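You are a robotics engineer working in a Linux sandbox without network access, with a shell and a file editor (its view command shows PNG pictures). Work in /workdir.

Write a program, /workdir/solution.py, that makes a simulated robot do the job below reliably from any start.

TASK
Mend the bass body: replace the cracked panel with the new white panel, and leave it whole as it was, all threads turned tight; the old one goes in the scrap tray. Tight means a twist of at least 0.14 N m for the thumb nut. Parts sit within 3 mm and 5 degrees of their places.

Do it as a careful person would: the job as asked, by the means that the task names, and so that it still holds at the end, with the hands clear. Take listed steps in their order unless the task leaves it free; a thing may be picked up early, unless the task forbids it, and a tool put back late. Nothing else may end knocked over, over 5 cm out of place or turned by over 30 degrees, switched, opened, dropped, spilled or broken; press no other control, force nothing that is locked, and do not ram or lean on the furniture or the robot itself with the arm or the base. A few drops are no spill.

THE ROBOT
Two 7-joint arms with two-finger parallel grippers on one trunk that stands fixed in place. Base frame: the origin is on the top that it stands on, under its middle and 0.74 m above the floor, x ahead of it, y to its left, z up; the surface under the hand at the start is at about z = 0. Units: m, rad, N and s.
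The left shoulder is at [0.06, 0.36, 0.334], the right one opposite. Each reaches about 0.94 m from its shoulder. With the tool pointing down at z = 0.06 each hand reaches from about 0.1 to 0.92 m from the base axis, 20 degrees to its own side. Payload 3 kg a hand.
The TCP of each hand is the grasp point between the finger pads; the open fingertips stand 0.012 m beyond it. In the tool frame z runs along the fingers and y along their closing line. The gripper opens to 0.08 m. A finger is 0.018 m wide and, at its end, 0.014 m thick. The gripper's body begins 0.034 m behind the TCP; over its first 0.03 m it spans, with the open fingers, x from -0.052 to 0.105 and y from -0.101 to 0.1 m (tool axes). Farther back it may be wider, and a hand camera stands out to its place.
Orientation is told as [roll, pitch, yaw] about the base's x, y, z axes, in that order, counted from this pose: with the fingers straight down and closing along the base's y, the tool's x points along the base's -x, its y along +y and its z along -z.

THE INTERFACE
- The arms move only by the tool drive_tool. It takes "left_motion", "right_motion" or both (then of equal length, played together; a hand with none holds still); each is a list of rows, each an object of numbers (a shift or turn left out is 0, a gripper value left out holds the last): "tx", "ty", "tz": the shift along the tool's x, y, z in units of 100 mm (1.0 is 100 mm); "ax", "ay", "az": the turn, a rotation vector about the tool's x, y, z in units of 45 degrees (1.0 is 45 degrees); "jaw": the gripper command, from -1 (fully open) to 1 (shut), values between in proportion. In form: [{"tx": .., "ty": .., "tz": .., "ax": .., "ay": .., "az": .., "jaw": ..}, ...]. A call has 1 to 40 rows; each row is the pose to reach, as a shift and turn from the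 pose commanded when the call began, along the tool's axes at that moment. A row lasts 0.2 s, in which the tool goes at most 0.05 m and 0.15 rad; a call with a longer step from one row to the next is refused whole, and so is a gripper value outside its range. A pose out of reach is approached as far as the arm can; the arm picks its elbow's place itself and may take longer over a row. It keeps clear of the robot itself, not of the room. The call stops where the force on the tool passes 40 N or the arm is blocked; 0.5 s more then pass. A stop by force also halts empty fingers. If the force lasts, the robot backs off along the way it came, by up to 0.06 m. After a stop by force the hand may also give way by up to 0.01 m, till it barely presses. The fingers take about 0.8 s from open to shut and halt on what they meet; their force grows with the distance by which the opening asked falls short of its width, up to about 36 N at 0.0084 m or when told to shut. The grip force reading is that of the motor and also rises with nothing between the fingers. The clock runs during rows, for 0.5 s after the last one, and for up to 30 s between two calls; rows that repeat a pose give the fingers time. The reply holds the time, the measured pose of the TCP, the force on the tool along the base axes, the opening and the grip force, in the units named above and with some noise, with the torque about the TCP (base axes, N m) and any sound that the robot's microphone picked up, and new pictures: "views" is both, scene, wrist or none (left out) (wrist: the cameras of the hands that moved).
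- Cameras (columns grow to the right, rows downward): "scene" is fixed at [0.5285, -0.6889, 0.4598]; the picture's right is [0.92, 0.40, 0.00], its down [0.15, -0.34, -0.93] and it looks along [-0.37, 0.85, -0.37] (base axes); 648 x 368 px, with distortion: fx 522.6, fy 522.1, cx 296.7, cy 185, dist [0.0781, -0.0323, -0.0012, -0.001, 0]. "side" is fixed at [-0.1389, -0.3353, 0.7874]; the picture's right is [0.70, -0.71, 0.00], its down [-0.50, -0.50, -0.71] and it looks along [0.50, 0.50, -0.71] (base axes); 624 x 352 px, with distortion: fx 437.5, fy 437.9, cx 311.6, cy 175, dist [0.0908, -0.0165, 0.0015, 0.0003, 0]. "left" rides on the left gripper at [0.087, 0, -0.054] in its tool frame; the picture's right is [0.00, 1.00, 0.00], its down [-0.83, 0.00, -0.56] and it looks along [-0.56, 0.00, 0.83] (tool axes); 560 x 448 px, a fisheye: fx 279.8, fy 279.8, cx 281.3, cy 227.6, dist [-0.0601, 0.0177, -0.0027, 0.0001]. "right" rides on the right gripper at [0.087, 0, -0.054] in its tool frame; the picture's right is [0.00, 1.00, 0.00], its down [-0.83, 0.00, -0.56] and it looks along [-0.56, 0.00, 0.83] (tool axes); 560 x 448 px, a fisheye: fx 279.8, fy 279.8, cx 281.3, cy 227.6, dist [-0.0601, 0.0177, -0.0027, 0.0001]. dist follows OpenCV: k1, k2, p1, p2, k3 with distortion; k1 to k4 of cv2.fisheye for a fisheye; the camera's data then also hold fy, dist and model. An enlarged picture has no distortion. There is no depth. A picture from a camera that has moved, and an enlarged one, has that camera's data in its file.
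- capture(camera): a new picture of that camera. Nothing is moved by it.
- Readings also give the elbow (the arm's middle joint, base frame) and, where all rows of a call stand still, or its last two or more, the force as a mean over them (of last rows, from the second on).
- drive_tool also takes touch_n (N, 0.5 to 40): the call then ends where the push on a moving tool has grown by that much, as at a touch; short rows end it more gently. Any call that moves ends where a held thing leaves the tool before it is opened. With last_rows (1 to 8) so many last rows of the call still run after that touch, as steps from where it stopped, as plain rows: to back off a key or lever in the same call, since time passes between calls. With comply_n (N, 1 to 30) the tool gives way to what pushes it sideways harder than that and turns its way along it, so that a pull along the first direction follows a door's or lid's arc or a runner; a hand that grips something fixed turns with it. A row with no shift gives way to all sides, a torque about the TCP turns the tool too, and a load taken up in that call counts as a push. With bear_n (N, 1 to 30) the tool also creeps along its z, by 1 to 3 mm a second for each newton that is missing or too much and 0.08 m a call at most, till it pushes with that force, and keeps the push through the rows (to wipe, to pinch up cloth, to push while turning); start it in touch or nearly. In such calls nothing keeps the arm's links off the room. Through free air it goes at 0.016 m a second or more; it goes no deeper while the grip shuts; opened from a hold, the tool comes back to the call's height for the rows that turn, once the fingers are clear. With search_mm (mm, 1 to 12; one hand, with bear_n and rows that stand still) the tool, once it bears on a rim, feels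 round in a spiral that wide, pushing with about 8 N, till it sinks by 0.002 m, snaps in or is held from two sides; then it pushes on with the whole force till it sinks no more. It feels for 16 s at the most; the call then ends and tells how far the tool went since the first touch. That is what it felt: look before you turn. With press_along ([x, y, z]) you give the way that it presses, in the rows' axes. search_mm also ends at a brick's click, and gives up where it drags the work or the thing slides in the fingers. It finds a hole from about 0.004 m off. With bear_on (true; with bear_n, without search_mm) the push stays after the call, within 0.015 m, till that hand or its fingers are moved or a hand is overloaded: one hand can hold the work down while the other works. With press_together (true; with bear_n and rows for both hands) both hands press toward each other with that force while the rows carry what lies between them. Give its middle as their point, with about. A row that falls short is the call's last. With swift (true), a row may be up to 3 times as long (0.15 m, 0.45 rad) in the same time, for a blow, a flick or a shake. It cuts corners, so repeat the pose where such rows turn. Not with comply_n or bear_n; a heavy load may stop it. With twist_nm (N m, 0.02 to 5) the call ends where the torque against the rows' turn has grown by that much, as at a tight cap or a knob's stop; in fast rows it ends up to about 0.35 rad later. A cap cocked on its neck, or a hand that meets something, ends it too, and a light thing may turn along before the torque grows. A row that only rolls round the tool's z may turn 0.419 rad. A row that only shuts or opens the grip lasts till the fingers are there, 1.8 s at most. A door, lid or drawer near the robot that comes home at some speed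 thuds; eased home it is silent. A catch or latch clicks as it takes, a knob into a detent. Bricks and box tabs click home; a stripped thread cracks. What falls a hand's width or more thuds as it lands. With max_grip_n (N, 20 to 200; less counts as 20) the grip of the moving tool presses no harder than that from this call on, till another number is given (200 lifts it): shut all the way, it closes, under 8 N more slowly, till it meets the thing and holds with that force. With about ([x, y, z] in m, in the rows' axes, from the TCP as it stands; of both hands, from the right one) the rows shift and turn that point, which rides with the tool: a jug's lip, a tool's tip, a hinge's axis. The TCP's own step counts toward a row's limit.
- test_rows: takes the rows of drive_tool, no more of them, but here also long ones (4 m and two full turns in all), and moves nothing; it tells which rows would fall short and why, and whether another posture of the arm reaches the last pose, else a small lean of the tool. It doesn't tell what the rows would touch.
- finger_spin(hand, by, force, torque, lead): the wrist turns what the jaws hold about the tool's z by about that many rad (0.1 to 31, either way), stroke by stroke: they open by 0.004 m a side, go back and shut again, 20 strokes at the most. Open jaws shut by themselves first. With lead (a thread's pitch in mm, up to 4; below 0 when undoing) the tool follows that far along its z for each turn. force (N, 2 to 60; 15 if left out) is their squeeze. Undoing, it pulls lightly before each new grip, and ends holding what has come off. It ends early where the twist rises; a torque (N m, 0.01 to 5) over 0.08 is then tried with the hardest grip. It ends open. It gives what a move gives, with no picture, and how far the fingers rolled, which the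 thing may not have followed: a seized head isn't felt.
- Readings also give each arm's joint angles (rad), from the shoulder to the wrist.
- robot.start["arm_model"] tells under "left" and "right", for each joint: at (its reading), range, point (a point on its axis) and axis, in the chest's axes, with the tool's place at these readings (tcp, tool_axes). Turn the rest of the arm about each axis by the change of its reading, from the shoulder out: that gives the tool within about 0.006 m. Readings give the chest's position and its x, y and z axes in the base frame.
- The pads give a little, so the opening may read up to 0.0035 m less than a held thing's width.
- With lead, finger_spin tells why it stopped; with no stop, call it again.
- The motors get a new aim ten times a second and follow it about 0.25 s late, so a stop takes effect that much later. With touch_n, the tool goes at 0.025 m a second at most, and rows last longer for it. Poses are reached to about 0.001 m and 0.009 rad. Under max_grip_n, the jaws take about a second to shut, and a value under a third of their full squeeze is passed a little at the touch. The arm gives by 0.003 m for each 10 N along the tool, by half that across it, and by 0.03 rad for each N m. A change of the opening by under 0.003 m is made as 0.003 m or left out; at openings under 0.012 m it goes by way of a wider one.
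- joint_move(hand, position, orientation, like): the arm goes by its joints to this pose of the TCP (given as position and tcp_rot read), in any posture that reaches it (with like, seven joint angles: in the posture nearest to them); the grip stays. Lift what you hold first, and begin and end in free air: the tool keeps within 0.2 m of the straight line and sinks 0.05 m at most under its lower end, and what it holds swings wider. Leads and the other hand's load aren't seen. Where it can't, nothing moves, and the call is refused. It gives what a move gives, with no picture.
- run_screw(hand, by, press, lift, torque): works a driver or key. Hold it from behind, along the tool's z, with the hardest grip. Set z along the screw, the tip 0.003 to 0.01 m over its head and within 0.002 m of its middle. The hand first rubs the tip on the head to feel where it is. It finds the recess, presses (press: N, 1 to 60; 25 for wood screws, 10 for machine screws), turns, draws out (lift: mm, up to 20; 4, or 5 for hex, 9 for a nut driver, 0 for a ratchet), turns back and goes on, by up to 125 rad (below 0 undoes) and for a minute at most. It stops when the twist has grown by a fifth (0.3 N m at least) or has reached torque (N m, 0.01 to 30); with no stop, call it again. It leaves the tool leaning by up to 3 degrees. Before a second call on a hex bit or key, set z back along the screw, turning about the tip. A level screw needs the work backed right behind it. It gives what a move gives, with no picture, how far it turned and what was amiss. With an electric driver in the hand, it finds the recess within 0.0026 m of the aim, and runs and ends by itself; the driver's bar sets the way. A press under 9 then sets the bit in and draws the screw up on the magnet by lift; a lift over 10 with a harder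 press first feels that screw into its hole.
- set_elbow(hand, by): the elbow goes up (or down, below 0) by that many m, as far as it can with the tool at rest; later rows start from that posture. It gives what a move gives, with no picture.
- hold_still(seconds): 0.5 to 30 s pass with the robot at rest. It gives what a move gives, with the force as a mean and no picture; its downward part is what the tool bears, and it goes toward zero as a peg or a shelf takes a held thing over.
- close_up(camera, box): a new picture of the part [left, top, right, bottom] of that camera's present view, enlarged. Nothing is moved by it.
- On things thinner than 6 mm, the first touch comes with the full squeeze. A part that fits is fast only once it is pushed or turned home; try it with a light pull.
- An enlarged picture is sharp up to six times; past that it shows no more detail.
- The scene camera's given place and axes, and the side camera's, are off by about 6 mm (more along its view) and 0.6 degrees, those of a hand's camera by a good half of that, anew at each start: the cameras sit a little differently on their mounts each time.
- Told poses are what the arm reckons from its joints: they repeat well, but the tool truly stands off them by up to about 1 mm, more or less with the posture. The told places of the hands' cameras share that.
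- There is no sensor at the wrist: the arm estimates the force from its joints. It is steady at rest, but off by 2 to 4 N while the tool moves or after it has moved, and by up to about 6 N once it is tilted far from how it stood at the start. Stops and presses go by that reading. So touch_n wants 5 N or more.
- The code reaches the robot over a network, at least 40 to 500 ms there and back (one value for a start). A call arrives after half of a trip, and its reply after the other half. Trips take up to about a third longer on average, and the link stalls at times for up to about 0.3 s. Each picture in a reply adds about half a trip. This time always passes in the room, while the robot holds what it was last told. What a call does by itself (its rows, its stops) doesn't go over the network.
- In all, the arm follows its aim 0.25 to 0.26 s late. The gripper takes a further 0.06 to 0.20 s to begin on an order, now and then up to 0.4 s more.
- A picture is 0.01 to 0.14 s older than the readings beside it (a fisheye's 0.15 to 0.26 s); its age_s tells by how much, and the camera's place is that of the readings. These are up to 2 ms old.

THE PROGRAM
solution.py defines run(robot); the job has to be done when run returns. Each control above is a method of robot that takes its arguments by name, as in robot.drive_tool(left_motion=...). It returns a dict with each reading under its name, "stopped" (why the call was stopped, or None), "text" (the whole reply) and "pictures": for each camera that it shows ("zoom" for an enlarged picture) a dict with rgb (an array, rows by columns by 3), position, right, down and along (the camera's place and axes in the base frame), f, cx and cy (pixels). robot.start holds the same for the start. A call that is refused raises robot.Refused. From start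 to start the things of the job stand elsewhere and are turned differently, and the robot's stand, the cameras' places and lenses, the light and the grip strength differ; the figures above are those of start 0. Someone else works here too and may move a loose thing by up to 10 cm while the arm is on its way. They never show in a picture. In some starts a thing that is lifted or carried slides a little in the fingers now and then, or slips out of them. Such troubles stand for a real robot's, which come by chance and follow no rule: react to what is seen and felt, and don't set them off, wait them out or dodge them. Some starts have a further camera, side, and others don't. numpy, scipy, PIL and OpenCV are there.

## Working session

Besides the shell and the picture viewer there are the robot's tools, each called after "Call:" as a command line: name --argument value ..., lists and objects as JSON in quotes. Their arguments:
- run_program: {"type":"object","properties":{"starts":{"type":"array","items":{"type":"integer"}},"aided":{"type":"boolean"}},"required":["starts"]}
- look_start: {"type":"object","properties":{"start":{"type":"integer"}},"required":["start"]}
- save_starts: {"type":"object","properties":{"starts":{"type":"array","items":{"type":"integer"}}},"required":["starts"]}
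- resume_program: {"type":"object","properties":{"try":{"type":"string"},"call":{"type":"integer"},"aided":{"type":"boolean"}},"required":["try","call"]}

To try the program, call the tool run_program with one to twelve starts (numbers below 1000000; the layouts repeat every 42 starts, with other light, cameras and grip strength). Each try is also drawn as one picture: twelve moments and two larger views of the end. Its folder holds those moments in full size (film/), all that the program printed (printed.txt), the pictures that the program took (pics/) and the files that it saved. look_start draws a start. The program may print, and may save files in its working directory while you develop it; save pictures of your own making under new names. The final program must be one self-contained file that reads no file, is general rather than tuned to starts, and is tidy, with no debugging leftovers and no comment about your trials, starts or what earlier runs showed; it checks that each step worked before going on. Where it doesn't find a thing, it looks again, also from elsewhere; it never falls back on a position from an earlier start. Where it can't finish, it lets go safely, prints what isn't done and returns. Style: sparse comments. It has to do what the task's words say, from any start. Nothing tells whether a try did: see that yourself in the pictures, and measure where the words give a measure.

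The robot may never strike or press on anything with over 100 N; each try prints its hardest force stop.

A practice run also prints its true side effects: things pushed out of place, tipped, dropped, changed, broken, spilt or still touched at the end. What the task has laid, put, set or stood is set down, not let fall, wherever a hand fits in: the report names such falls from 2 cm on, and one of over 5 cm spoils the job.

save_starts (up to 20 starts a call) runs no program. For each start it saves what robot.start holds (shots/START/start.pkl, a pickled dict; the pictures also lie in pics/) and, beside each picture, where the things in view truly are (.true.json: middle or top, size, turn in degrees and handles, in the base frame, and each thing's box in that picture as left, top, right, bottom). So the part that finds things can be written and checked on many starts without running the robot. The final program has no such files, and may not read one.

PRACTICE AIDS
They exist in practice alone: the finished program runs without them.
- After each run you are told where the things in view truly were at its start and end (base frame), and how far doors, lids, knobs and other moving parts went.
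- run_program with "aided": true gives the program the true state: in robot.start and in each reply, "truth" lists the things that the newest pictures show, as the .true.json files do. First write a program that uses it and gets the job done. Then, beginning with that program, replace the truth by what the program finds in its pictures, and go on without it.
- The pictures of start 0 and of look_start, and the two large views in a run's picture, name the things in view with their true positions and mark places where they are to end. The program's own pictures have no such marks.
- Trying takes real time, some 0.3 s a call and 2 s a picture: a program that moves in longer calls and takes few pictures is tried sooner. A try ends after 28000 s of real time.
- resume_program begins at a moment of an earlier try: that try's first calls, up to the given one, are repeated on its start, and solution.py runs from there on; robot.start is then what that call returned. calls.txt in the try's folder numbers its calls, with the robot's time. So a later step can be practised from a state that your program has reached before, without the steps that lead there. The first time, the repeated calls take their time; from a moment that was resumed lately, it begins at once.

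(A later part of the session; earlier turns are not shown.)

Call:
run_program --starts '[160,161,162,163,164,165,166,167,168,169,170,171]'

```text
start 160: the program ran to its end; ended at 1037 s after 440 calls; force stops 0; side effects: none; picture: runs/064_start160/film.png
truly, at the start (base frame, m): white panel middle [0.273, 0.175, 0.012], turned -90.0 degrees; thumb nut middle [0.304, -0.041, 0.056], turned -90.0 degrees; dome knob middle [0.304, -0.041, 0.071], turned -90.0 degrees; thumb nut middle [0.304, -0.089, 0.056], turned -90.0 degrees; dome knob middle [0.304, -0.089, 0.071], turned -90.0 degrees; thumb nut middle [0.304, -0.137, 0.056], turned -90.0 degrees; dome knob middle [0.304, -0.137, 0.071], turned -90.0 degrees; switch tip middle [0.304, -0.185, 0.067], turned -90.0 degrees; cracked panel middle [0.304, -0.113, 0.048], turned -90.0 degrees; scrap tray top [0.422, 0.198, 0.004], turned -94.0 degrees; leaflet middle [0.603, 0.268, 0.133], turned -92.0 degrees; bass body middle [0.399, -0.19, 0.038], turned -90.0 degrees; scrap tray middle [0.422, 0.198, 0.013], turned -94.0 degrees; patch plug middle [0.341, -0.621, 0.007], turned 132.0 degrees
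truly, at the end (base frame, m): white panel middle [0.305, -0.11, 0.048], turned -91.0 degrees; thumb nut middle [0.306, -0.039, 0.056], turned 103.0 degrees; dome knob middle [0.306, -0.039, 0.071], turned -91.0 degrees; thumb nut middle [0.305, -0.087, 0.056], turned 103.0 degrees; dome knob middle [0.305, -0.087, 0.071], turned -90.0 degrees; thumb nut middle [0.305, -0.135, 0.056], turned 102.0 degrees; dome knob middle [0.305, -0.135, 0.071], turned -91.0 degrees; switch tip middle [0.304, -0.182, 0.067], turned -91.0 degrees; cracked panel middle [0.424, 0.199, 0.008], turned -94.0 degrees; scrap tray top [0.422, 0.198, 0.004], turned -94.0 degrees; bass body middle [0.399, -0.188, 0.038], turned -91.0 degrees; patch plug middle [0.341, -0.621, 0.007], turned 132.0 degrees; patch plug middle [0.299, -0.621, 0.007], turned 8.0 degrees; power plug middle [0.257, -0.628, 0.006], turned 8.0 degrees; scrap tray middle [0.422, 0.198, 0.013], turned -94.0 degrees; power plug middle [0.215, -0.628, 0.006], turned 98.0 degrees
Trying again, as a part slipped from the fingers.
Done.

start 161: the program ran to its end; ended at 1071 s after 412 calls; force stops 0; side effects: none; picture: runs/064_start161/film.png
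truly, at the start (base frame, m): white panel middle [0.273, 0.125, 0.012], turned -90.0 degrees; thumb nut middle [0.304, -0.091, 0.056], turned -90.0 degrees; dome knob middle [0.304, -0.091, 0.071], turned -90.0 degrees; thumb nut middle [0.304, -0.139, 0.056], turned -90.0 degrees; dome knob middle [0.304, -0.139, 0.071], turned -90.0 degrees; thumb nut middle [0.304, -0.187, 0.056], turned -90.0 degrees; dome knob middle [0.304, -0.187, 0.071], turned -90.0 degrees; switch tip middle [0.304, -0.235, 0.067], turned -90.0 degrees; cracked panel middle [0.304, -0.163, 0.048], turned -90.0 degrees; scrap tray top [0.417, 0.148, 0.004], turned -88.0 degrees; leaflet middle [0.603, 0.207, 0.133], turned -92.0 degrees; bass body middle [0.399, -0.24, 0.038], turned -90.0 degrees; scrap tray middle [0.417, 0.148, 0.013], turned -88.0 degrees
truly, at the end (base frame, m): white panel middle [0.304, -0.161, 0.048], turned -90.0 degrees; thumb nut middle [0.305, -0.089, 0.056], turned 102.0 degrees; dome knob middle [0.305, -0.089, 0.071], turned -91.0 degrees; thumb nut middle [0.305, -0.137, 0.056], turned 112.0 degrees; dome knob middle [0.305, -0.137, 0.071], turned -91.0 degrees; thumb nut middle [0.304, -0.185, 0.056], turned 109.0 degrees; dome knob middle [0.304, -0.185, 0.071], turned -91.0 degrees; switch tip middle [0.304, -0.233, 0.067], turned -91.0 degrees; cracked panel middle [0.419, 0.147, 0.008], turned -88.0 degrees; scrap tray top [0.417, 0.148, 0.004], turned -88.0 degrees; bass body middle [0.399, -0.238, 0.038], turned -90.0 degrees; patch plug middle [0.341, -0.671, 0.007], turned 132.0 degrees; patch plug middle [0.299, -0.671, 0.007], turned 8.0 degrees; scrap tray middle [0.417, 0.148, 0.013], turned -88.0 degrees; power plug middle [0.257, -0.678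, 0.006], turned 8.0 degrees
Done.

start 162: the program ran to its end; ended at 1168 s after 413 calls; force stops 0; side effects: none; picture: runs/064_start162/film.png
truly, at the start (base frame, m): white panel middle [0.223, 0.175, 0.012], turned -90.0 degrees; thumb nut middle [0.254, -0.041, 0.056], turned -90.0 degrees; dome knob middle [0.254, -0.041, 0.071], turned -90.0 degrees; thumb nut middle [0.254, -0.089, 0.056], turned -90.0 degrees; dome knob middle [0.254, -0.089, 0.071], turned -90.0 degrees; thumb nut middle [0.254, -0.137, 0.056], turned -90.0 degrees; dome knob middle [0.254, -0.137, 0.071], turned -90.0 degrees; switch tip middle [0.254, -0.185, 0.067], turned -90.0 degrees; cracked panel middle [0.254, -0.113, 0.048], turned -90.0 degrees; scrap tray top [0.347, 0.205, 0.004], turned -92.0 degrees; leaflet middle [0.536, 0.26, 0.133], turned -87.0 degrees; bass body middle [0.349, -0.19, 0.038], turned -90.0 degrees; scrap tray middle [0.347, 0.205, 0.013], turned -92.0 degrees
truly, at the end (base frame, m): white panel middle [0.255, -0.111, 0.048], turned -91.0 degrees; thumb nut middle [0.256, -0.039, 0.056], turned 105.0 degrees; dome knob middle [0.256, -0.039, 0.071], turned -91.0 degrees; thumb nut middle [0.255, -0.087, 0.056], turned 87.0 degrees; dome knob middle [0.255, -0.087, 0.071], turned -90.0 degrees; thumb nut middle [0.255, -0.135, 0.056], turned 98.0 degrees; dome knob middle [0.255, -0.135, 0.071], turned -91.0 degrees; switch tip middle [0.255, -0.183, 0.067], turned -91.0 degrees; cracked panel middle [0.348, 0.203, 0.008], turned -92.0 degrees; scrap tray top [0.347, 0.205, 0.004], turned -92.0 degrees; bass body middle [0.35, -0.189, 0.038], turned -90.0 degrees; patch plug middle [0.291, -0.621, 0.007],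 turned 132.0 degrees; patch plug middle [0.249, -0.621, 0.007], turned 8.0 degrees; scrap tray middle [0.347, 0.205, 0.013], turned -92.0 degrees; power plug middle [0.207, -0.628, 0.006], turned 8.0 degrees
Done.

start 163: the program ran to its end; ended at 1066 s after 412 calls; force stops 0; side effects: none; picture: runs/064_start163/film.png
truly, at the start (base frame, m): white panel middle [0.218, 0.192, 0.012], turned -92.0 degrees; thumb nut middle [0.254, -0.041, 0.056], turned -90.0 degrees; dome knob middle [0.254, -0.041, 0.071], turned -90.0 degrees; thumb nut middle [0.254, -0.089, 0.056], turned -90.0 degrees; dome knob middle [0.254, -0.089, 0.071], turned -90.0 degrees; thumb nut middle [0.254, -0.137, 0.056], turned -90.0 degrees; dome knob middle [0.254, -0.137, 0.071], turned -90.0 degrees; switch tip middle [0.254, -0.185, 0.067], turned -90.0 degrees; cracked panel middle [0.254, -0.113, 0.048], turned -90.0 degrees; scrap tray top [0.342, 0.203, 0.004], turned -91.0 degrees; leaflet middle [0.553, 0.262, 0.133], turned -90.0 degrees; scrap tray middle [0.342, 0.203, 0.013], turned -91.0 degrees; bass body middle [0.349, -0.19, 0.038], turned -90.0 degrees
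truly, at the end (base frame, m): white panel middle [0.255, -0.11, 0.048], turned -91.0 degrees; thumb nut middle [0.256, -0.038, 0.056], turned 100.0 degrees; dome knob middle [0.256, -0.038, 0.071], turned -91.0 degrees; thumb nut middle [0.255, -0.086, 0.056], turned 103.0 degrees; dome knob middle [0.255, -0.086, 0.071], turned -90.0 degrees; thumb nut middle [0.255, -0.134, 0.056], turned 100.0 degrees; dome knob middle [0.255, -0.134, 0.071], turned -91.0 degrees; switch tip middle [0.254, -0.182, 0.067], turned -90.0 degrees; cracked panel middle [0.343, 0.202, 0.008], turned -91.0 degrees; scrap tray top [0.342, 0.203, 0.004], turned -91.0 degrees; bass body middle [0.349, -0.188, 0.038], turned -91.0 degrees; patch plug middle [0.291, -0.621, 0.007], turned 132.0 degrees; patch plug middle [0.249, -0.621, 0.007], turned 8.0 degrees; scrap tray middle [0.342, 0.203, 0.013], turned -91.0 degrees; power plug middle [0.207, -0.628, 0.006], turned 8.0 degrees
Done.

start 164: the program ran to its end; ended at 1214 s after 500 calls; force stops 0; side effects: none; picture: runs/064_start164/film.png
truly, at the start (base frame, m): white panel middle [0.173, 0.225, 0.012], turned -90.0 degrees; thumb nut middle [0.204, 0.009, 0.056], turned -90.0 degrees; dome knob middle [0.204, 0.009, 0.071], turned -90.0 degrees; thumb nut middle [0.204, -0.039, 0.056], turned -90.0 degrees; dome knob middle [0.204, -0.039, 0.071], turned -90.0 degrees; thumb nut middle [0.204, -0.087, 0.056], turned -90.0 degrees; dome knob middle [0.204, -0.087, 0.071], turned -90.0 degrees; switch tip middle [0.204, -0.135, 0.067], turned -90.0 degrees; cracked panel middle [0.204, -0.063, 0.048], turned -90.0 degrees; scrap tray top [0.341, 0.241, 0.004], turned -93.0 degrees; leaflet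 middle [0.516, 0.311, 0.133], turned -89.0 degrees; bass body middle [0.299, -0.14, 0.038], turned -90.0 degrees; scrap tray middle [0.341, 0.241, 0.013], turned -93.0 degrees
truly, at the end (base frame, m): white panel middle [0.204, -0.059, 0.048], turned -90.0 degrees; thumb nut middle [0.205, 0.012, 0.056], turned 104.0 degrees; dome knob middle [0.205, 0.012, 0.071], turned -91.0 degrees; thumb nut middle [0.204, -0.036, 0.056], turned 105.0 degrees; dome knob middle [0.204, -0.036, 0.071], turned -91.0 degrees; thumb nut middle [0.204, -0.084, 0.056], turned 105.0 degrees; dome knob middle [0.204, -0.084, 0.071], turned -90.0 degrees; switch tip middle [0.203, -0.132, 0.067], turned -91.0 degrees; cracked panel middle [0.344, 0.239, 0.008], turned -93.0 degrees; scrap tray top [0.341, 0.241, 0.004], turned -93.0 degrees; bass body middle [0.298, -0.137, 0.038], turned -91.0 degrees; patch plug middle [0.241, -0.571, 0.007], turned 132.0 degrees; patch plug middle [0.199, -0.571, 0.007], turned 8.0 degrees; scrap tray middle [0.341, 0.241, 0.013], turned -93.0 degrees
Trying again, as a part slipped from the fingers.
Trying again, as a part slipped from the fingers.
Trying again, as a part slipped from the fingers.
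Done.

start 165: the program ran to its end; ended at 1028 s after 420 calls; force stops 0; side effects: none; picture: runs/064_start165/film.png
truly, at the start (base frame, m): white panel middle [0.223, 0.175, 0.012], turned -90.0 degrees; thumb nut middle [0.254, -0.041, 0.056], turned -90.0 degrees; dome knob middle [0.254, -0.041, 0.071], turned -90.0 degrees; thumb nut middle [0.254, -0.089, 0.056], turned -90.0 degrees; dome knob middle [0.254, -0.089, 0.071], turned -90.0 degrees; thumb nut middle [0.254, -0.137, 0.056], turned -90.0 degrees; dome knob middle [0.254, -0.137, 0.071], turned -90.0 degrees; switch tip middle [0.254, -0.185, 0.067], turned -90.0 degrees; cracked panel middle [0.254, -0.113, 0.048], turned -90.0 degrees; scrap tray top [0.327, 0.191, 0.004], turned -91.0 degrees; leaflet middle [0.558, 0.268, 0.133], turned -93.0 degrees; bass body middle [0.349, -0.19, 0.038], turned -90.0 degrees; scrap tray middle [0.327, 0.191, 0.013], turned -91.0 degrees
truly, at the end (base frame, m): white panel middle [0.254, -0.108, 0.048], turned -91.0 degrees; thumb nut middle [0.256, -0.037, 0.056], turned 87.0 degrees; dome knob middle [0.256, -0.037, 0.071], turned -91.0 degrees; thumb nut middle [0.255, -0.085, 0.056], turned 101.0 degrees; dome knob middle [0.255, -0.085, 0.071], turned -91.0 degrees; thumb nut middle [0.254, -0.133, 0.056], turned 102.0 degrees; dome knob middle [0.254, -0.133, 0.071], turned -91.0 degrees; switch tip middle [0.254, -0.181, 0.067], turned -91.0 degrees; cracked panel middle [0.328, 0.191, 0.008], turned -91.0 degrees; scrap tray top [0.327, 0.191, 0.004], turned -91.0 degrees; bass body middle [0.349, -0.187, 0.038], turned -91.0 degrees; patch plug middle [0.291, -0.621, 0.007], turned 132.0 degrees; scrap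 tray middle [0.327, 0.191, 0.013], turned -91.0 degrees; patch plug middle [0.249, -0.621, 0.007], turned 8.0 degrees; power plug middle [0.207, -0.628, 0.006], turned 8.0 degrees
Done.

start 166: the program ran to its end; ended at 1034 s after 436 calls; force stops 0; side effects: none; picture: runs/064_start166/film.png
truly, at the start (base frame, m): white panel middle [0.223, 0.275, 0.012], turned -90.0 degrees; thumb nut middle [0.254, 0.059, 0.056], turned -90.0 degrees; dome knob middle [0.254, 0.059, 0.071], turned -90.0 degrees; thumb nut middle [0.254, 0.011, 0.056], turned -90.0 degrees; dome knob middle [0.254, 0.011, 0.071], turned -90.0 degrees; thumb nut middle [0.254, -0.037, 0.056], turned -90.0 degrees; dome knob middle [0.254, -0.037, 0.071], turned -90.0 degrees; switch tip middle [0.254, -0.085, 0.067], turned -90.0 degrees; cracked panel middle [0.254, -0.013, 0.048], turned -90.0 degrees; scrap tray top [0.36, 0.332, 0.004], turned -97.0 degrees; leaflet middle [0.566, 0.361, 0.133], turned -93.0 degrees; scrap tray middle [0.36, 0.332, 0.013], turned -97.0 degrees; bass body middle [0.349, -0.09, 0.038], turned -90.0 degrees
truly, at the end (base frame, m): white panel middle [0.254, -0.007, 0.048], turned -91.0 degrees; thumb nut middle [0.256, 0.064, 0.056], turned 107.0 degrees; dome knob middle [0.256, 0.064, 0.071], turned -91.0 degrees; thumb nut middle [0.255, 0.016, 0.056], turned 105.0 degrees; dome knob middle [0.255, 0.016, 0.071], turned -91.0 degrees; thumb nut middle [0.254, -0.032, 0.056], turned 104.0 degrees; dome knob middle [0.254, -0.032, 0.071], turned -91.0 degrees; switch tip middle [0.253, -0.08, 0.067], turned -91.0 degrees; cracked panel middle [0.361, 0.331, 0.008], turned -97.0 degrees; scrap tray top [0.36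, 0.332, 0.004], turned -97.0 degrees; bass body middle [0.348, -0.087, 0.038], turned -91.0 degrees; patch plug middle [0.291, -0.521, 0.007], turned 132.0 degrees; patch plug middle [0.249, -0.521, 0.007], turned 8.0 degrees; power plug middle [0.207, -0.528, 0.006], turned 8.0 degrees; patch lead middle [0.27, -0.638, 0.003]; power plug middle [0.165, -0.528, 0.006], turned 98.0 degrees
Trying again, as a part slipped from the fingers.
Done.

start 167: the program ran to its end; ended at 974 s after 414 calls; force stops 1, the hardest at 40 N; side effects: none; picture: runs/064_start167/film.png
truly, at the start (base frame, m): white panel middle [0.223, 0.175, 0.012], turned -90.0 degrees; thumb nut middle [0.254, -0.041, 0.056], turned -90.0 degrees; dome knob middle [0.254, -0.041, 0.071], turned -90.0 degrees; thumb nut middle [0.254, -0.089, 0.056], turned -90.0 degrees; dome knob middle [0.254, -0.089, 0.071], turned -90.0 degrees; thumb nut middle [0.254, -0.137, 0.056], turned -90.0 degrees; dome knob middle [0.254, -0.137, 0.071], turned -90.0 degrees; switch tip middle [0.254, -0.185, 0.067], turned -90.0 degrees; cracked panel middle [0.254, -0.113, 0.048], turned -90.0 degrees; scrap tray top [0.341, 0.228, 0.004], turned -100.0 degrees; leaflet middle [0.547, 0.269, 0.133], turned -91.0 degrees; bass body middle [0.349, -0.19, 0.038], turned -90.0 degrees; scrap tray middle [0.341, 0.228, 0.013], turned -100.0 degrees
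truly, at the end (base frame, m): white panel middle [0.255, -0.112, 0.048], turned -90.0 degrees; thumb nut middle [0.255, -0.04, 0.056], turned 102.0 degrees; dome knob middle [0.255, -0.04, 0.071], turned -90.0 degrees; thumb nut middle [0.255, -0.088, 0.056], turned 103.0 degrees; dome knob middle [0.255, -0.088, 0.071], turned -90.0 degrees; thumb nut middle [0.255, -0.136, 0.056], turned 100.0 degrees; dome knob middle [0.255, -0.136, 0.071], turned -90.0 degrees; switch tip middle [0.254, -0.184, 0.067], turned -90.0 degrees; cracked panel middle [0.342, 0.23, 0.008], turned -101.0 degrees; scrap tray top [0.341, 0.228, 0.004], turned -100.0 degrees; bass body middle [0.349, -0.189, 0.038], turned -90.0 degrees; patch plug middle [0.291, -0.621, 0.007], turned 132.0 degrees; patch plug middle [0.249, -0.621, 0.007], turned 8.0 degrees; power plug middle [0.207, -0.628, 0.006], turned 8.0 degrees
Done.

start 168: the program ran to its end; ended at 1070 s after 417 calls; force stops 1, the hardest at 40 N; side effects: none; picture: runs/064_start168/film.png
truly, at the start (base frame, m): white panel middle [0.223, 0.175, 0.012], turned -90.0 degrees; thumb nut middle [0.254, -0.041, 0.056], turned -90.0 degrees; dome knob middle [0.254, -0.041, 0.071], turned -90.0 degrees; thumb nut middle [0.254, -0.089, 0.056], turned -90.0 degrees; dome knob middle [0.254, -0.089, 0.071], turned -90.0 degrees; thumb nut middle [0.254, -0.137, 0.056], turned -90.0 degrees; dome knob middle [0.254, -0.137, 0.071], turned -90.0 degrees; switch tip middle [0.254, -0.185, 0.067], turned -90.0 degrees; cracked panel middle [0.254, -0.113, 0.048], turned -90.0 degrees; scrap tray top [0.344, 0.195, 0.004], turned -84.0 degrees; leaflet middle [0.546, 0.256, 0.133], turned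 -90.0 degrees; bass body middle [0.349, -0.19, 0.038], turned -90.0 degrees; scrap tray middle [0.344, 0.195, 0.013], turned -84.0 degrees
truly, at the end (base frame, m): white panel middle [0.254, -0.111, 0.048], turned -90.0 degrees; thumb nut middle [0.255, -0.039, 0.056], turned 102.0 degrees; dome knob middle [0.255, -0.039, 0.071], turned -91.0 degrees; thumb nut middle [0.254, -0.087, 0.056], turned 103.0 degrees; dome knob middle [0.254, -0.087, 0.071], turned -91.0 degrees; thumb nut middle [0.254, -0.135, 0.056], turned 104.0 degrees; dome knob middle [0.254, -0.135, 0.071], turned -90.0 degrees; switch tip middle [0.254, -0.183, 0.067], turned -90.0 degrees; cracked panel middle [0.346, 0.194, 0.008], turned -84.0 degrees; scrap tray top [0.344, 0.196, 0.004], turned -84.0 degrees; bass body middle [0.348, -0.188, 0.038], turned -90.0 degrees; patch plug middle [0.291, -0.621, 0.007], turned 132.0 degrees; patch plug middle [0.249, -0.621, 0.007], turned 8.0 degrees; scrap tray middle [0.344, 0.196, 0.013], turned -84.0 degrees; power plug middle [0.207, -0.628, 0.006], turned 8.0 degrees
Done.

start 169: the program ran to its end; ended at 1052 s after 414 calls; force stops 0; side effects: none; picture: runs/064_start169/film.png
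truly, at the start (base frame, m): white panel middle [0.223, 0.175, 0.012], turned -90.0 degrees; thumb nut middle [0.254, -0.041, 0.056], turned -90.0 degrees; dome knob middle [0.254, -0.041, 0.071], turned -90.0 degrees; thumb nut middle [0.254, -0.089, 0.056], turned -90.0 degrees; dome knob middle [0.254, -0.089, 0.071], turned -90.0 degrees; thumb nut middle [0.254, -0.137, 0.056], turned -90.0 degrees; dome knob middle [0.254, -0.137, 0.071], turned -90.0 degrees; switch tip middle [0.254, -0.185, 0.067], turned -90.0 degrees; cracked panel middle [0.254, -0.113, 0.048], turned -90.0 degrees; scrap tray top [0.38, 0.199, 0.004], turned -88.0 degrees; leaflet middle [0.563, 0.259, 0.133], turned -90.0 degrees; scrap tray middle [0.38, 0.199, 0.013], turned -88.0 degrees; bass body middle [0.349, -0.19, 0.038], turned -90.0 degrees
truly, at the end (base frame, m): white panel middle [0.255, -0.111, 0.048], turned -90.0 degrees; thumb nut middle [0.255, -0.039, 0.056], turned 101.0 degrees; dome knob middle [0.255, -0.039, 0.071], turned -91.0 degrees; thumb nut middle [0.255, -0.087, 0.056], turned 108.0 degrees; dome knob middle [0.255, -0.087, 0.071], turned -90.0 degrees; thumb nut middle [0.254, -0.135, 0.056], turned 91.0 degrees; dome knob middle [0.254, -0.135, 0.071], turned -91.0 degrees; switch tip middle [0.254, -0.183, 0.067], turned -90.0 degrees; cracked panel middle [0.382, 0.199, 0.008], turned -88.0 degrees; scrap tray top [0.38, 0.199, 0.004], turned -88.0 degrees; bass body middle [0.349, -0.189, 0.038], turned -90.0 degrees; patch plug middle [0.291, -0.621, 0.007], turned 132.0 degrees; patch plug middle [0.249, -0.621, 0.007], turned 8.0 degrees; scrap tray middle [0.38, 0.199, 0.013], turned -88.0 degrees; power plug middle [0.207, -0.628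, 0.006], turned 8.0 degrees
Done.

start 170: the program ran to its end; ended at 983 s after 413 calls; force stops 0; side effects: none; picture: runs/064_start170/film.png
truly, at the start (base frame, m): white panel middle [0.223, 0.175, 0.012], turned -90.0 degrees; thumb nut middle [0.254, -0.041, 0.056], turned -90.0 degrees; dome knob middle [0.254, -0.041, 0.071], turned -90.0 degrees; thumb nut middle [0.254, -0.089, 0.056], turned -90.0 degrees; dome knob middle [0.254, -0.089, 0.071], turned -90.0 degrees; thumb nut middle [0.254, -0.137, 0.056], turned -90.0 degrees; dome knob middle [0.254, -0.137, 0.071], turned -90.0 degrees; switch tip middle [0.254, -0.185, 0.067], turned -90.0 degrees; cracked panel middle [0.254, -0.113, 0.048], turned -90.0 degrees; scrap tray top [0.349, 0.208, 0.004], turned -90.0 degrees; leaflet middle [0.556, 0.265, 0.133], turned -85.0 degrees; scrap tray middle [0.349, 0.208, 0.013], turned -90.0 degrees; bass body middle [0.349, -0.19, 0.038], turned -90.0 degrees
truly, at the end (base frame, m): white panel middle [0.257, -0.106, 0.048], turned -92.0 degrees; thumb nut middle [0.258, -0.035, 0.056], turned 105.0 degrees; dome knob middle [0.258, -0.035, 0.071], turned -92.0 degrees; thumb nut middle [0.257, -0.083, 0.056], turned 86.0 degrees; dome knob middle [0.257, -0.083, 0.071], turned -92.0 degrees; thumb nut middle [0.256, -0.13, 0.056], turned 102.0 degrees; dome knob middle [0.256, -0.13, 0.071], turned -91.0 degrees; switch tip middle [0.255, -0.178, 0.067], turned -91.0 degrees; cracked panel middle [0.352, 0.209, 0.008], turned -90.0 degrees; scrap tray top [0.349, 0.208, 0.004], turned -90.0 degrees; bass body middle [0.349, -0.186, 0.038], turned -92.0 degrees; patch plug middle [0.291, -0.621, 0.007],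 turned 132.0 degrees; patch plug middle [0.249, -0.621, 0.007], turned 8.0 degrees; scrap tray middle [0.349, 0.208, 0.013], turned -90.0 degrees; power plug middle [0.207, -0.628, 0.006], turned 8.0 degrees
Done.

start 171: the program ran to its end; ended at 1150 s after 415 calls; force stops 0; side effects: none; picture: runs/064_start171/film.png
truly, at the start (base frame, m): white panel middle [0.273, 0.275, 0.012], turned -90.0 degrees; thumb nut middle [0.304, 0.059, 0.056], turned -90.0 degrees; dome knob middle [0.304, 0.059, 0.071], turned -90.0 degrees; thumb nut middle [0.304, 0.011, 0.056], turned -90.0 degrees; dome knob middle [0.304, 0.011, 0.071], turned -90.0 degrees; thumb nut middle [0.304, -0.037, 0.056], turned -90.0 degrees; dome knob middle [0.304, -0.037, 0.071], turned -90.0 degrees; switch tip middle [0.304, -0.085, 0.067], turned -90.0 degrees; cracked panel middle [0.304, -0.013, 0.048], turned -90.0 degrees; scrap tray top [0.401, 0.322, 0.004], turned -104.0 degrees; leaflet middle [0.618, 0.371, 0.133], turned -89.0 degrees; scrap tray middle [0.401, 0.322, 0.013], turned -104.0 degrees; bass body middle [0.399, -0.09, 0.038], turned -90.0 degrees
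truly, at the end (base frame, m): white panel middle [0.304, -0.01, 0.048], turned -90.0 degrees; thumb nut middle [0.305, 0.062, 0.056], turned 89.0 degrees; dome knob middle [0.305, 0.062, 0.071], turned -90.0 degrees; thumb nut middle [0.304, 0.014, 0.056], turned 103.0 degrees; dome knob middle [0.304, 0.014, 0.071], turned -90.0 degrees; thumb nut middle [0.304, -0.034, 0.056], turned 101.0 degrees; dome knob middle [0.304, -0.034, 0.071], turned -91.0 degrees; switch tip middle [0.303, -0.082, 0.066], turned -92.0 degrees; cracked panel middle [0.404, 0.324, 0.008], turned -104.0 degrees; scrap tray top [0.401, 0.322, 0.004], turned -104.0 degrees; bass body middle [0.398, -0.088, 0.038], turned -90.0 degrees; patch plug middle [0.341, -0.521, 0.007], turned 132.0 degrees; patch plug middle [0.299, -0.521, 0.007], turned 8.0 degrees; power plug middle [0.257, -0.528, 0.006], turned 8.0 degrees; patch lead middle [0.32, -0.638, 0.003]; power plug middle [0.215, -0.528, 0.006], turned 98.0 degrees
Done.
```

View /workdir/runs/064_start164/film.png

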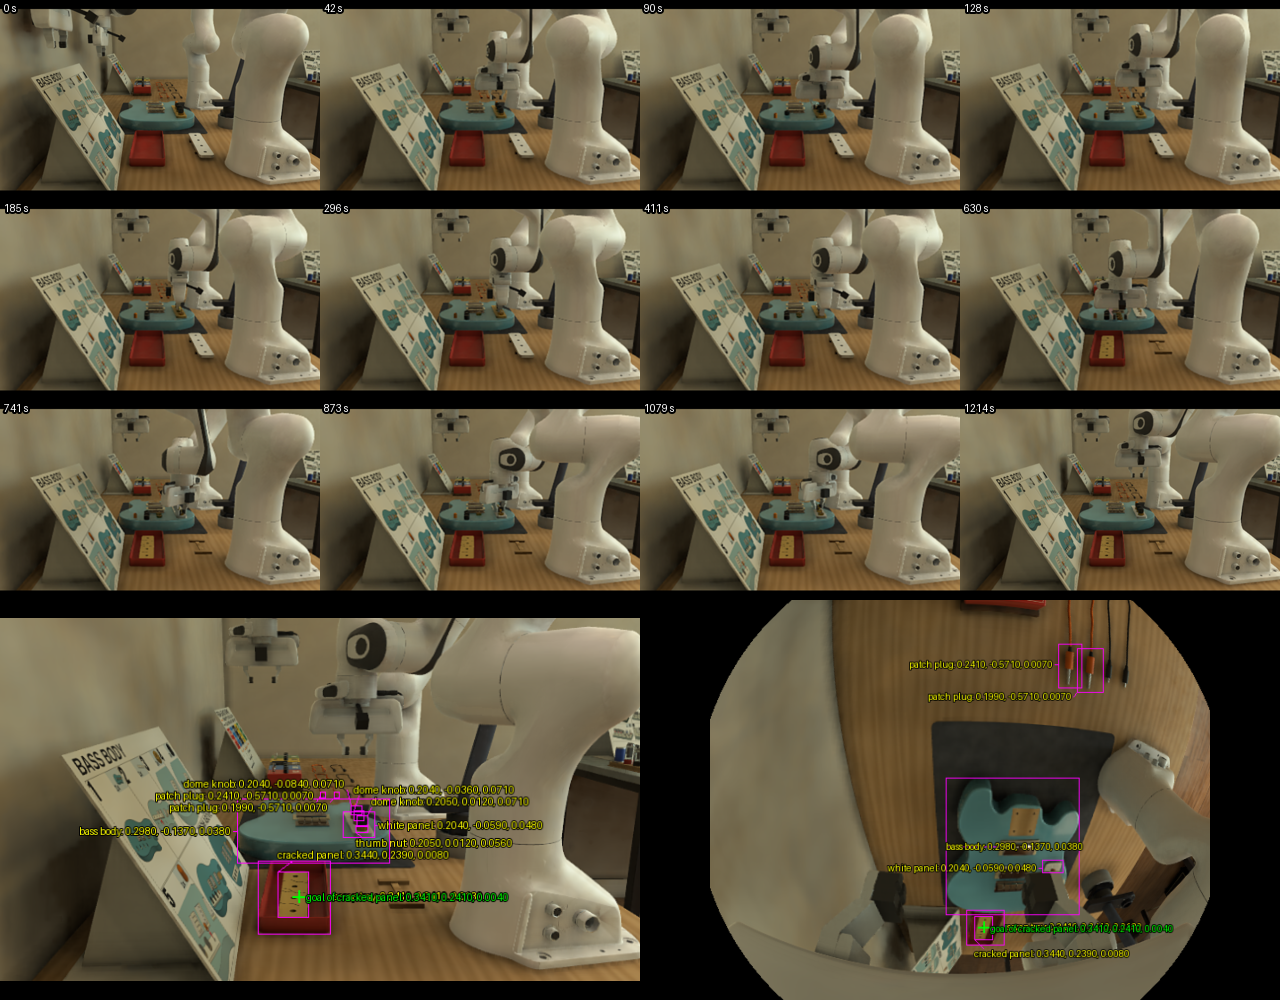

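View /workdir/runs/064_start170/film.png

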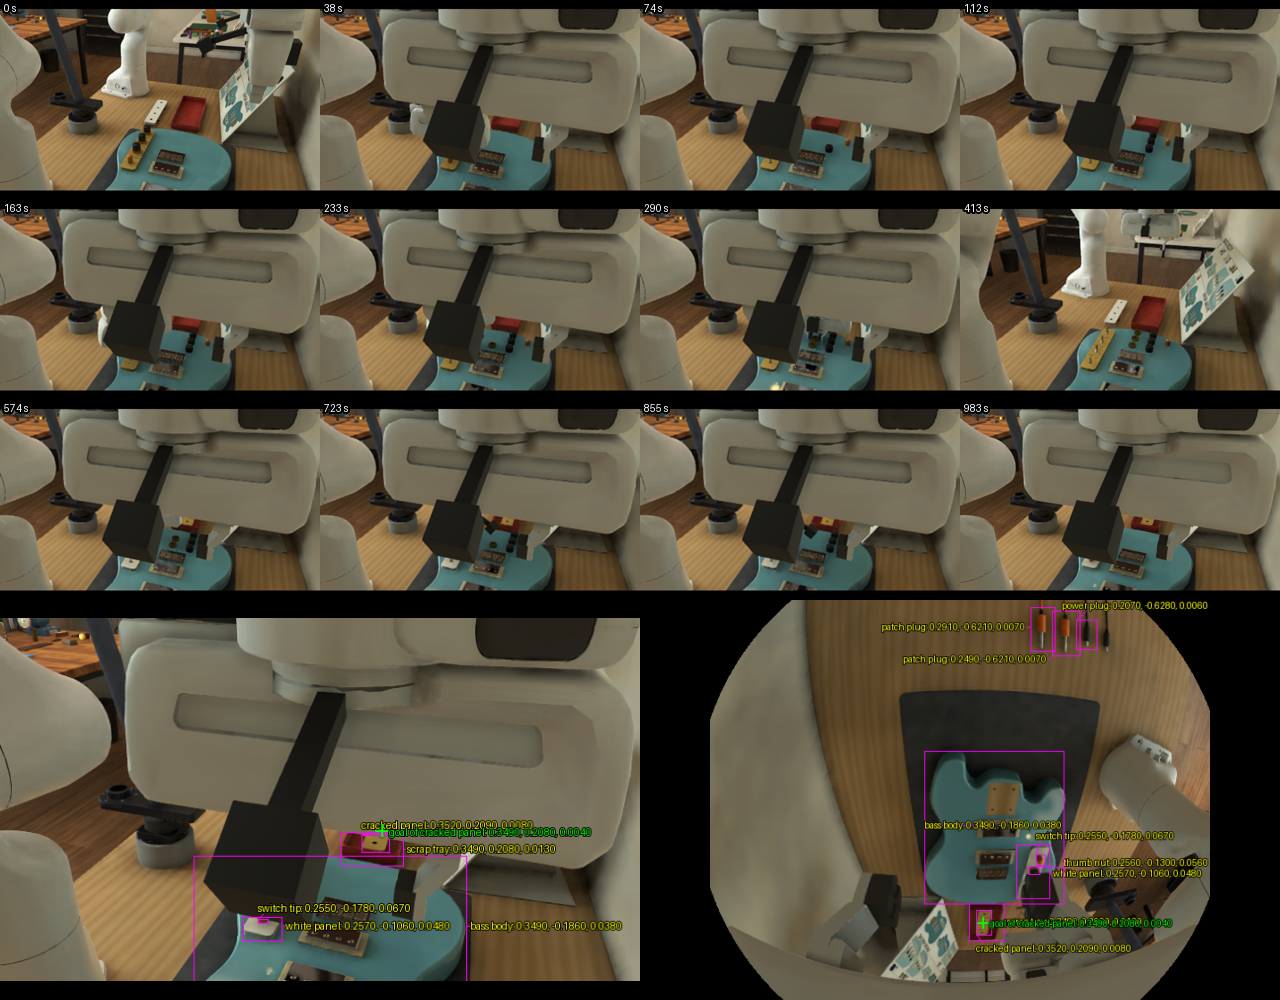

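```bash
cd /workdir && cmp solution.py dev/final_d.py && cmp solution.py runs/064_start171/solution.py && echo same; grep -c "DEV\|truth\|pickle\|imwrite\|log(" solution.py; grep -n "^import\|^from" solution.py; grep -n "#" solution.py | cut -c1-170; rm -rf src_v6; cp -r src src_v6
```

```text
same
1
6:import math
8:import cv2
9:import numpy as np
10:from scipy.spatial.transform import Rotation as Rot
15:ELBOW_OUT = 0.9  # rad; close to its shoulder the arm needs the elbow turned away from the trunk
228:# Colours are [log brightness, log red/green, log green/blue].
260:POSTS = (-0.072, -0.024, 0.024, 0.072)  # along a panel; the first is the switch
406:        clear_of_foot = points @ up > np.min(shape.points @ up) + 0.2 * shape.half[2]  # shadows and reflections blur the foot
435:# How far a pose may be off, in shift and turn along its own axes; zero holds it.
444:NEAR, WIDE = (9, 5, 3, 2), (20, 14, 9, 5, 3, 2)  # pixels within which edges are sought, round by round
450:    play[-1, :len(things)] = 0.4  # pixels by which blur may swell an outline
555:    if shape.round and 0.35 < other.sure < 0.8:  # stronger edges nearby may have misled the fit
567:GRIP = 0.014  # of the TCP over the foot of what it takes: the fingertips stay 2 mm clear
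568:CARRY = 0.083 + GRIP  # over the posts and knobs
573:THREAD = 39.5  # rad from the seat till a nut is free
575:NUT_FREE = 0.060  # foot of a nut that rests on its stud
579:PANEL_ASLANT = 0.0105  # opening of the fingers on the faces of a leaning panel
752:        if part.shape is NUT:  # alike either way up; a half-turned one has its top to the right
766:                continue  # too near the wall or the leaflet
834:        slack = max(thing.place[2] - thing.foot - 0.001, 0.003)  # the fingertips must get down to its middle
839:        slants = [(-QUARTER, 0.53), (QUARTER, 0.85)]  # the camera leaves less room on its side
875:        start = hand.heading(post) - 0.8 + way * STROKE / 2  # centred in the wrist's range
921:                self.strokes(part, 2, 1, lead=0, step=0.2)  # a last nip; the pads slip before the thread can suffer
981:        part.inverted = hand.pose[2] < rest - 0.004  # the thread catches only one way up
1087:        if face[2] < 0.15 and face @ (panel.place - self.posts.place) < 0:  # it has tipped off the posts
1188:        tray = best_fit([view], [self.tray], LEVEL * [0, 1, 0, 0, 0, 1], WIDE)  # only its long sides show
```

```bash
cd /workdir && grep -n "DEV\|truth\|pickle\|imwrite\|log(" solution.py; grep -n "print(" solution.py | cut -c1-160; tail -n 4 runs/064_start1*/printed.txt | grep -c "^Done"
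```

```text
316:    log = np.log(rgb + 4.0)
1239:                print(f'Trying again, as {trouble}.')
1262:        print('The hand is not clear:', trouble)
1286:            print(f'Stopped, as {trouble}. Not done:', '; '.join(words for words, *_ in steps if words) or 'raise the hand')
1289:    print('Done.')
12
```

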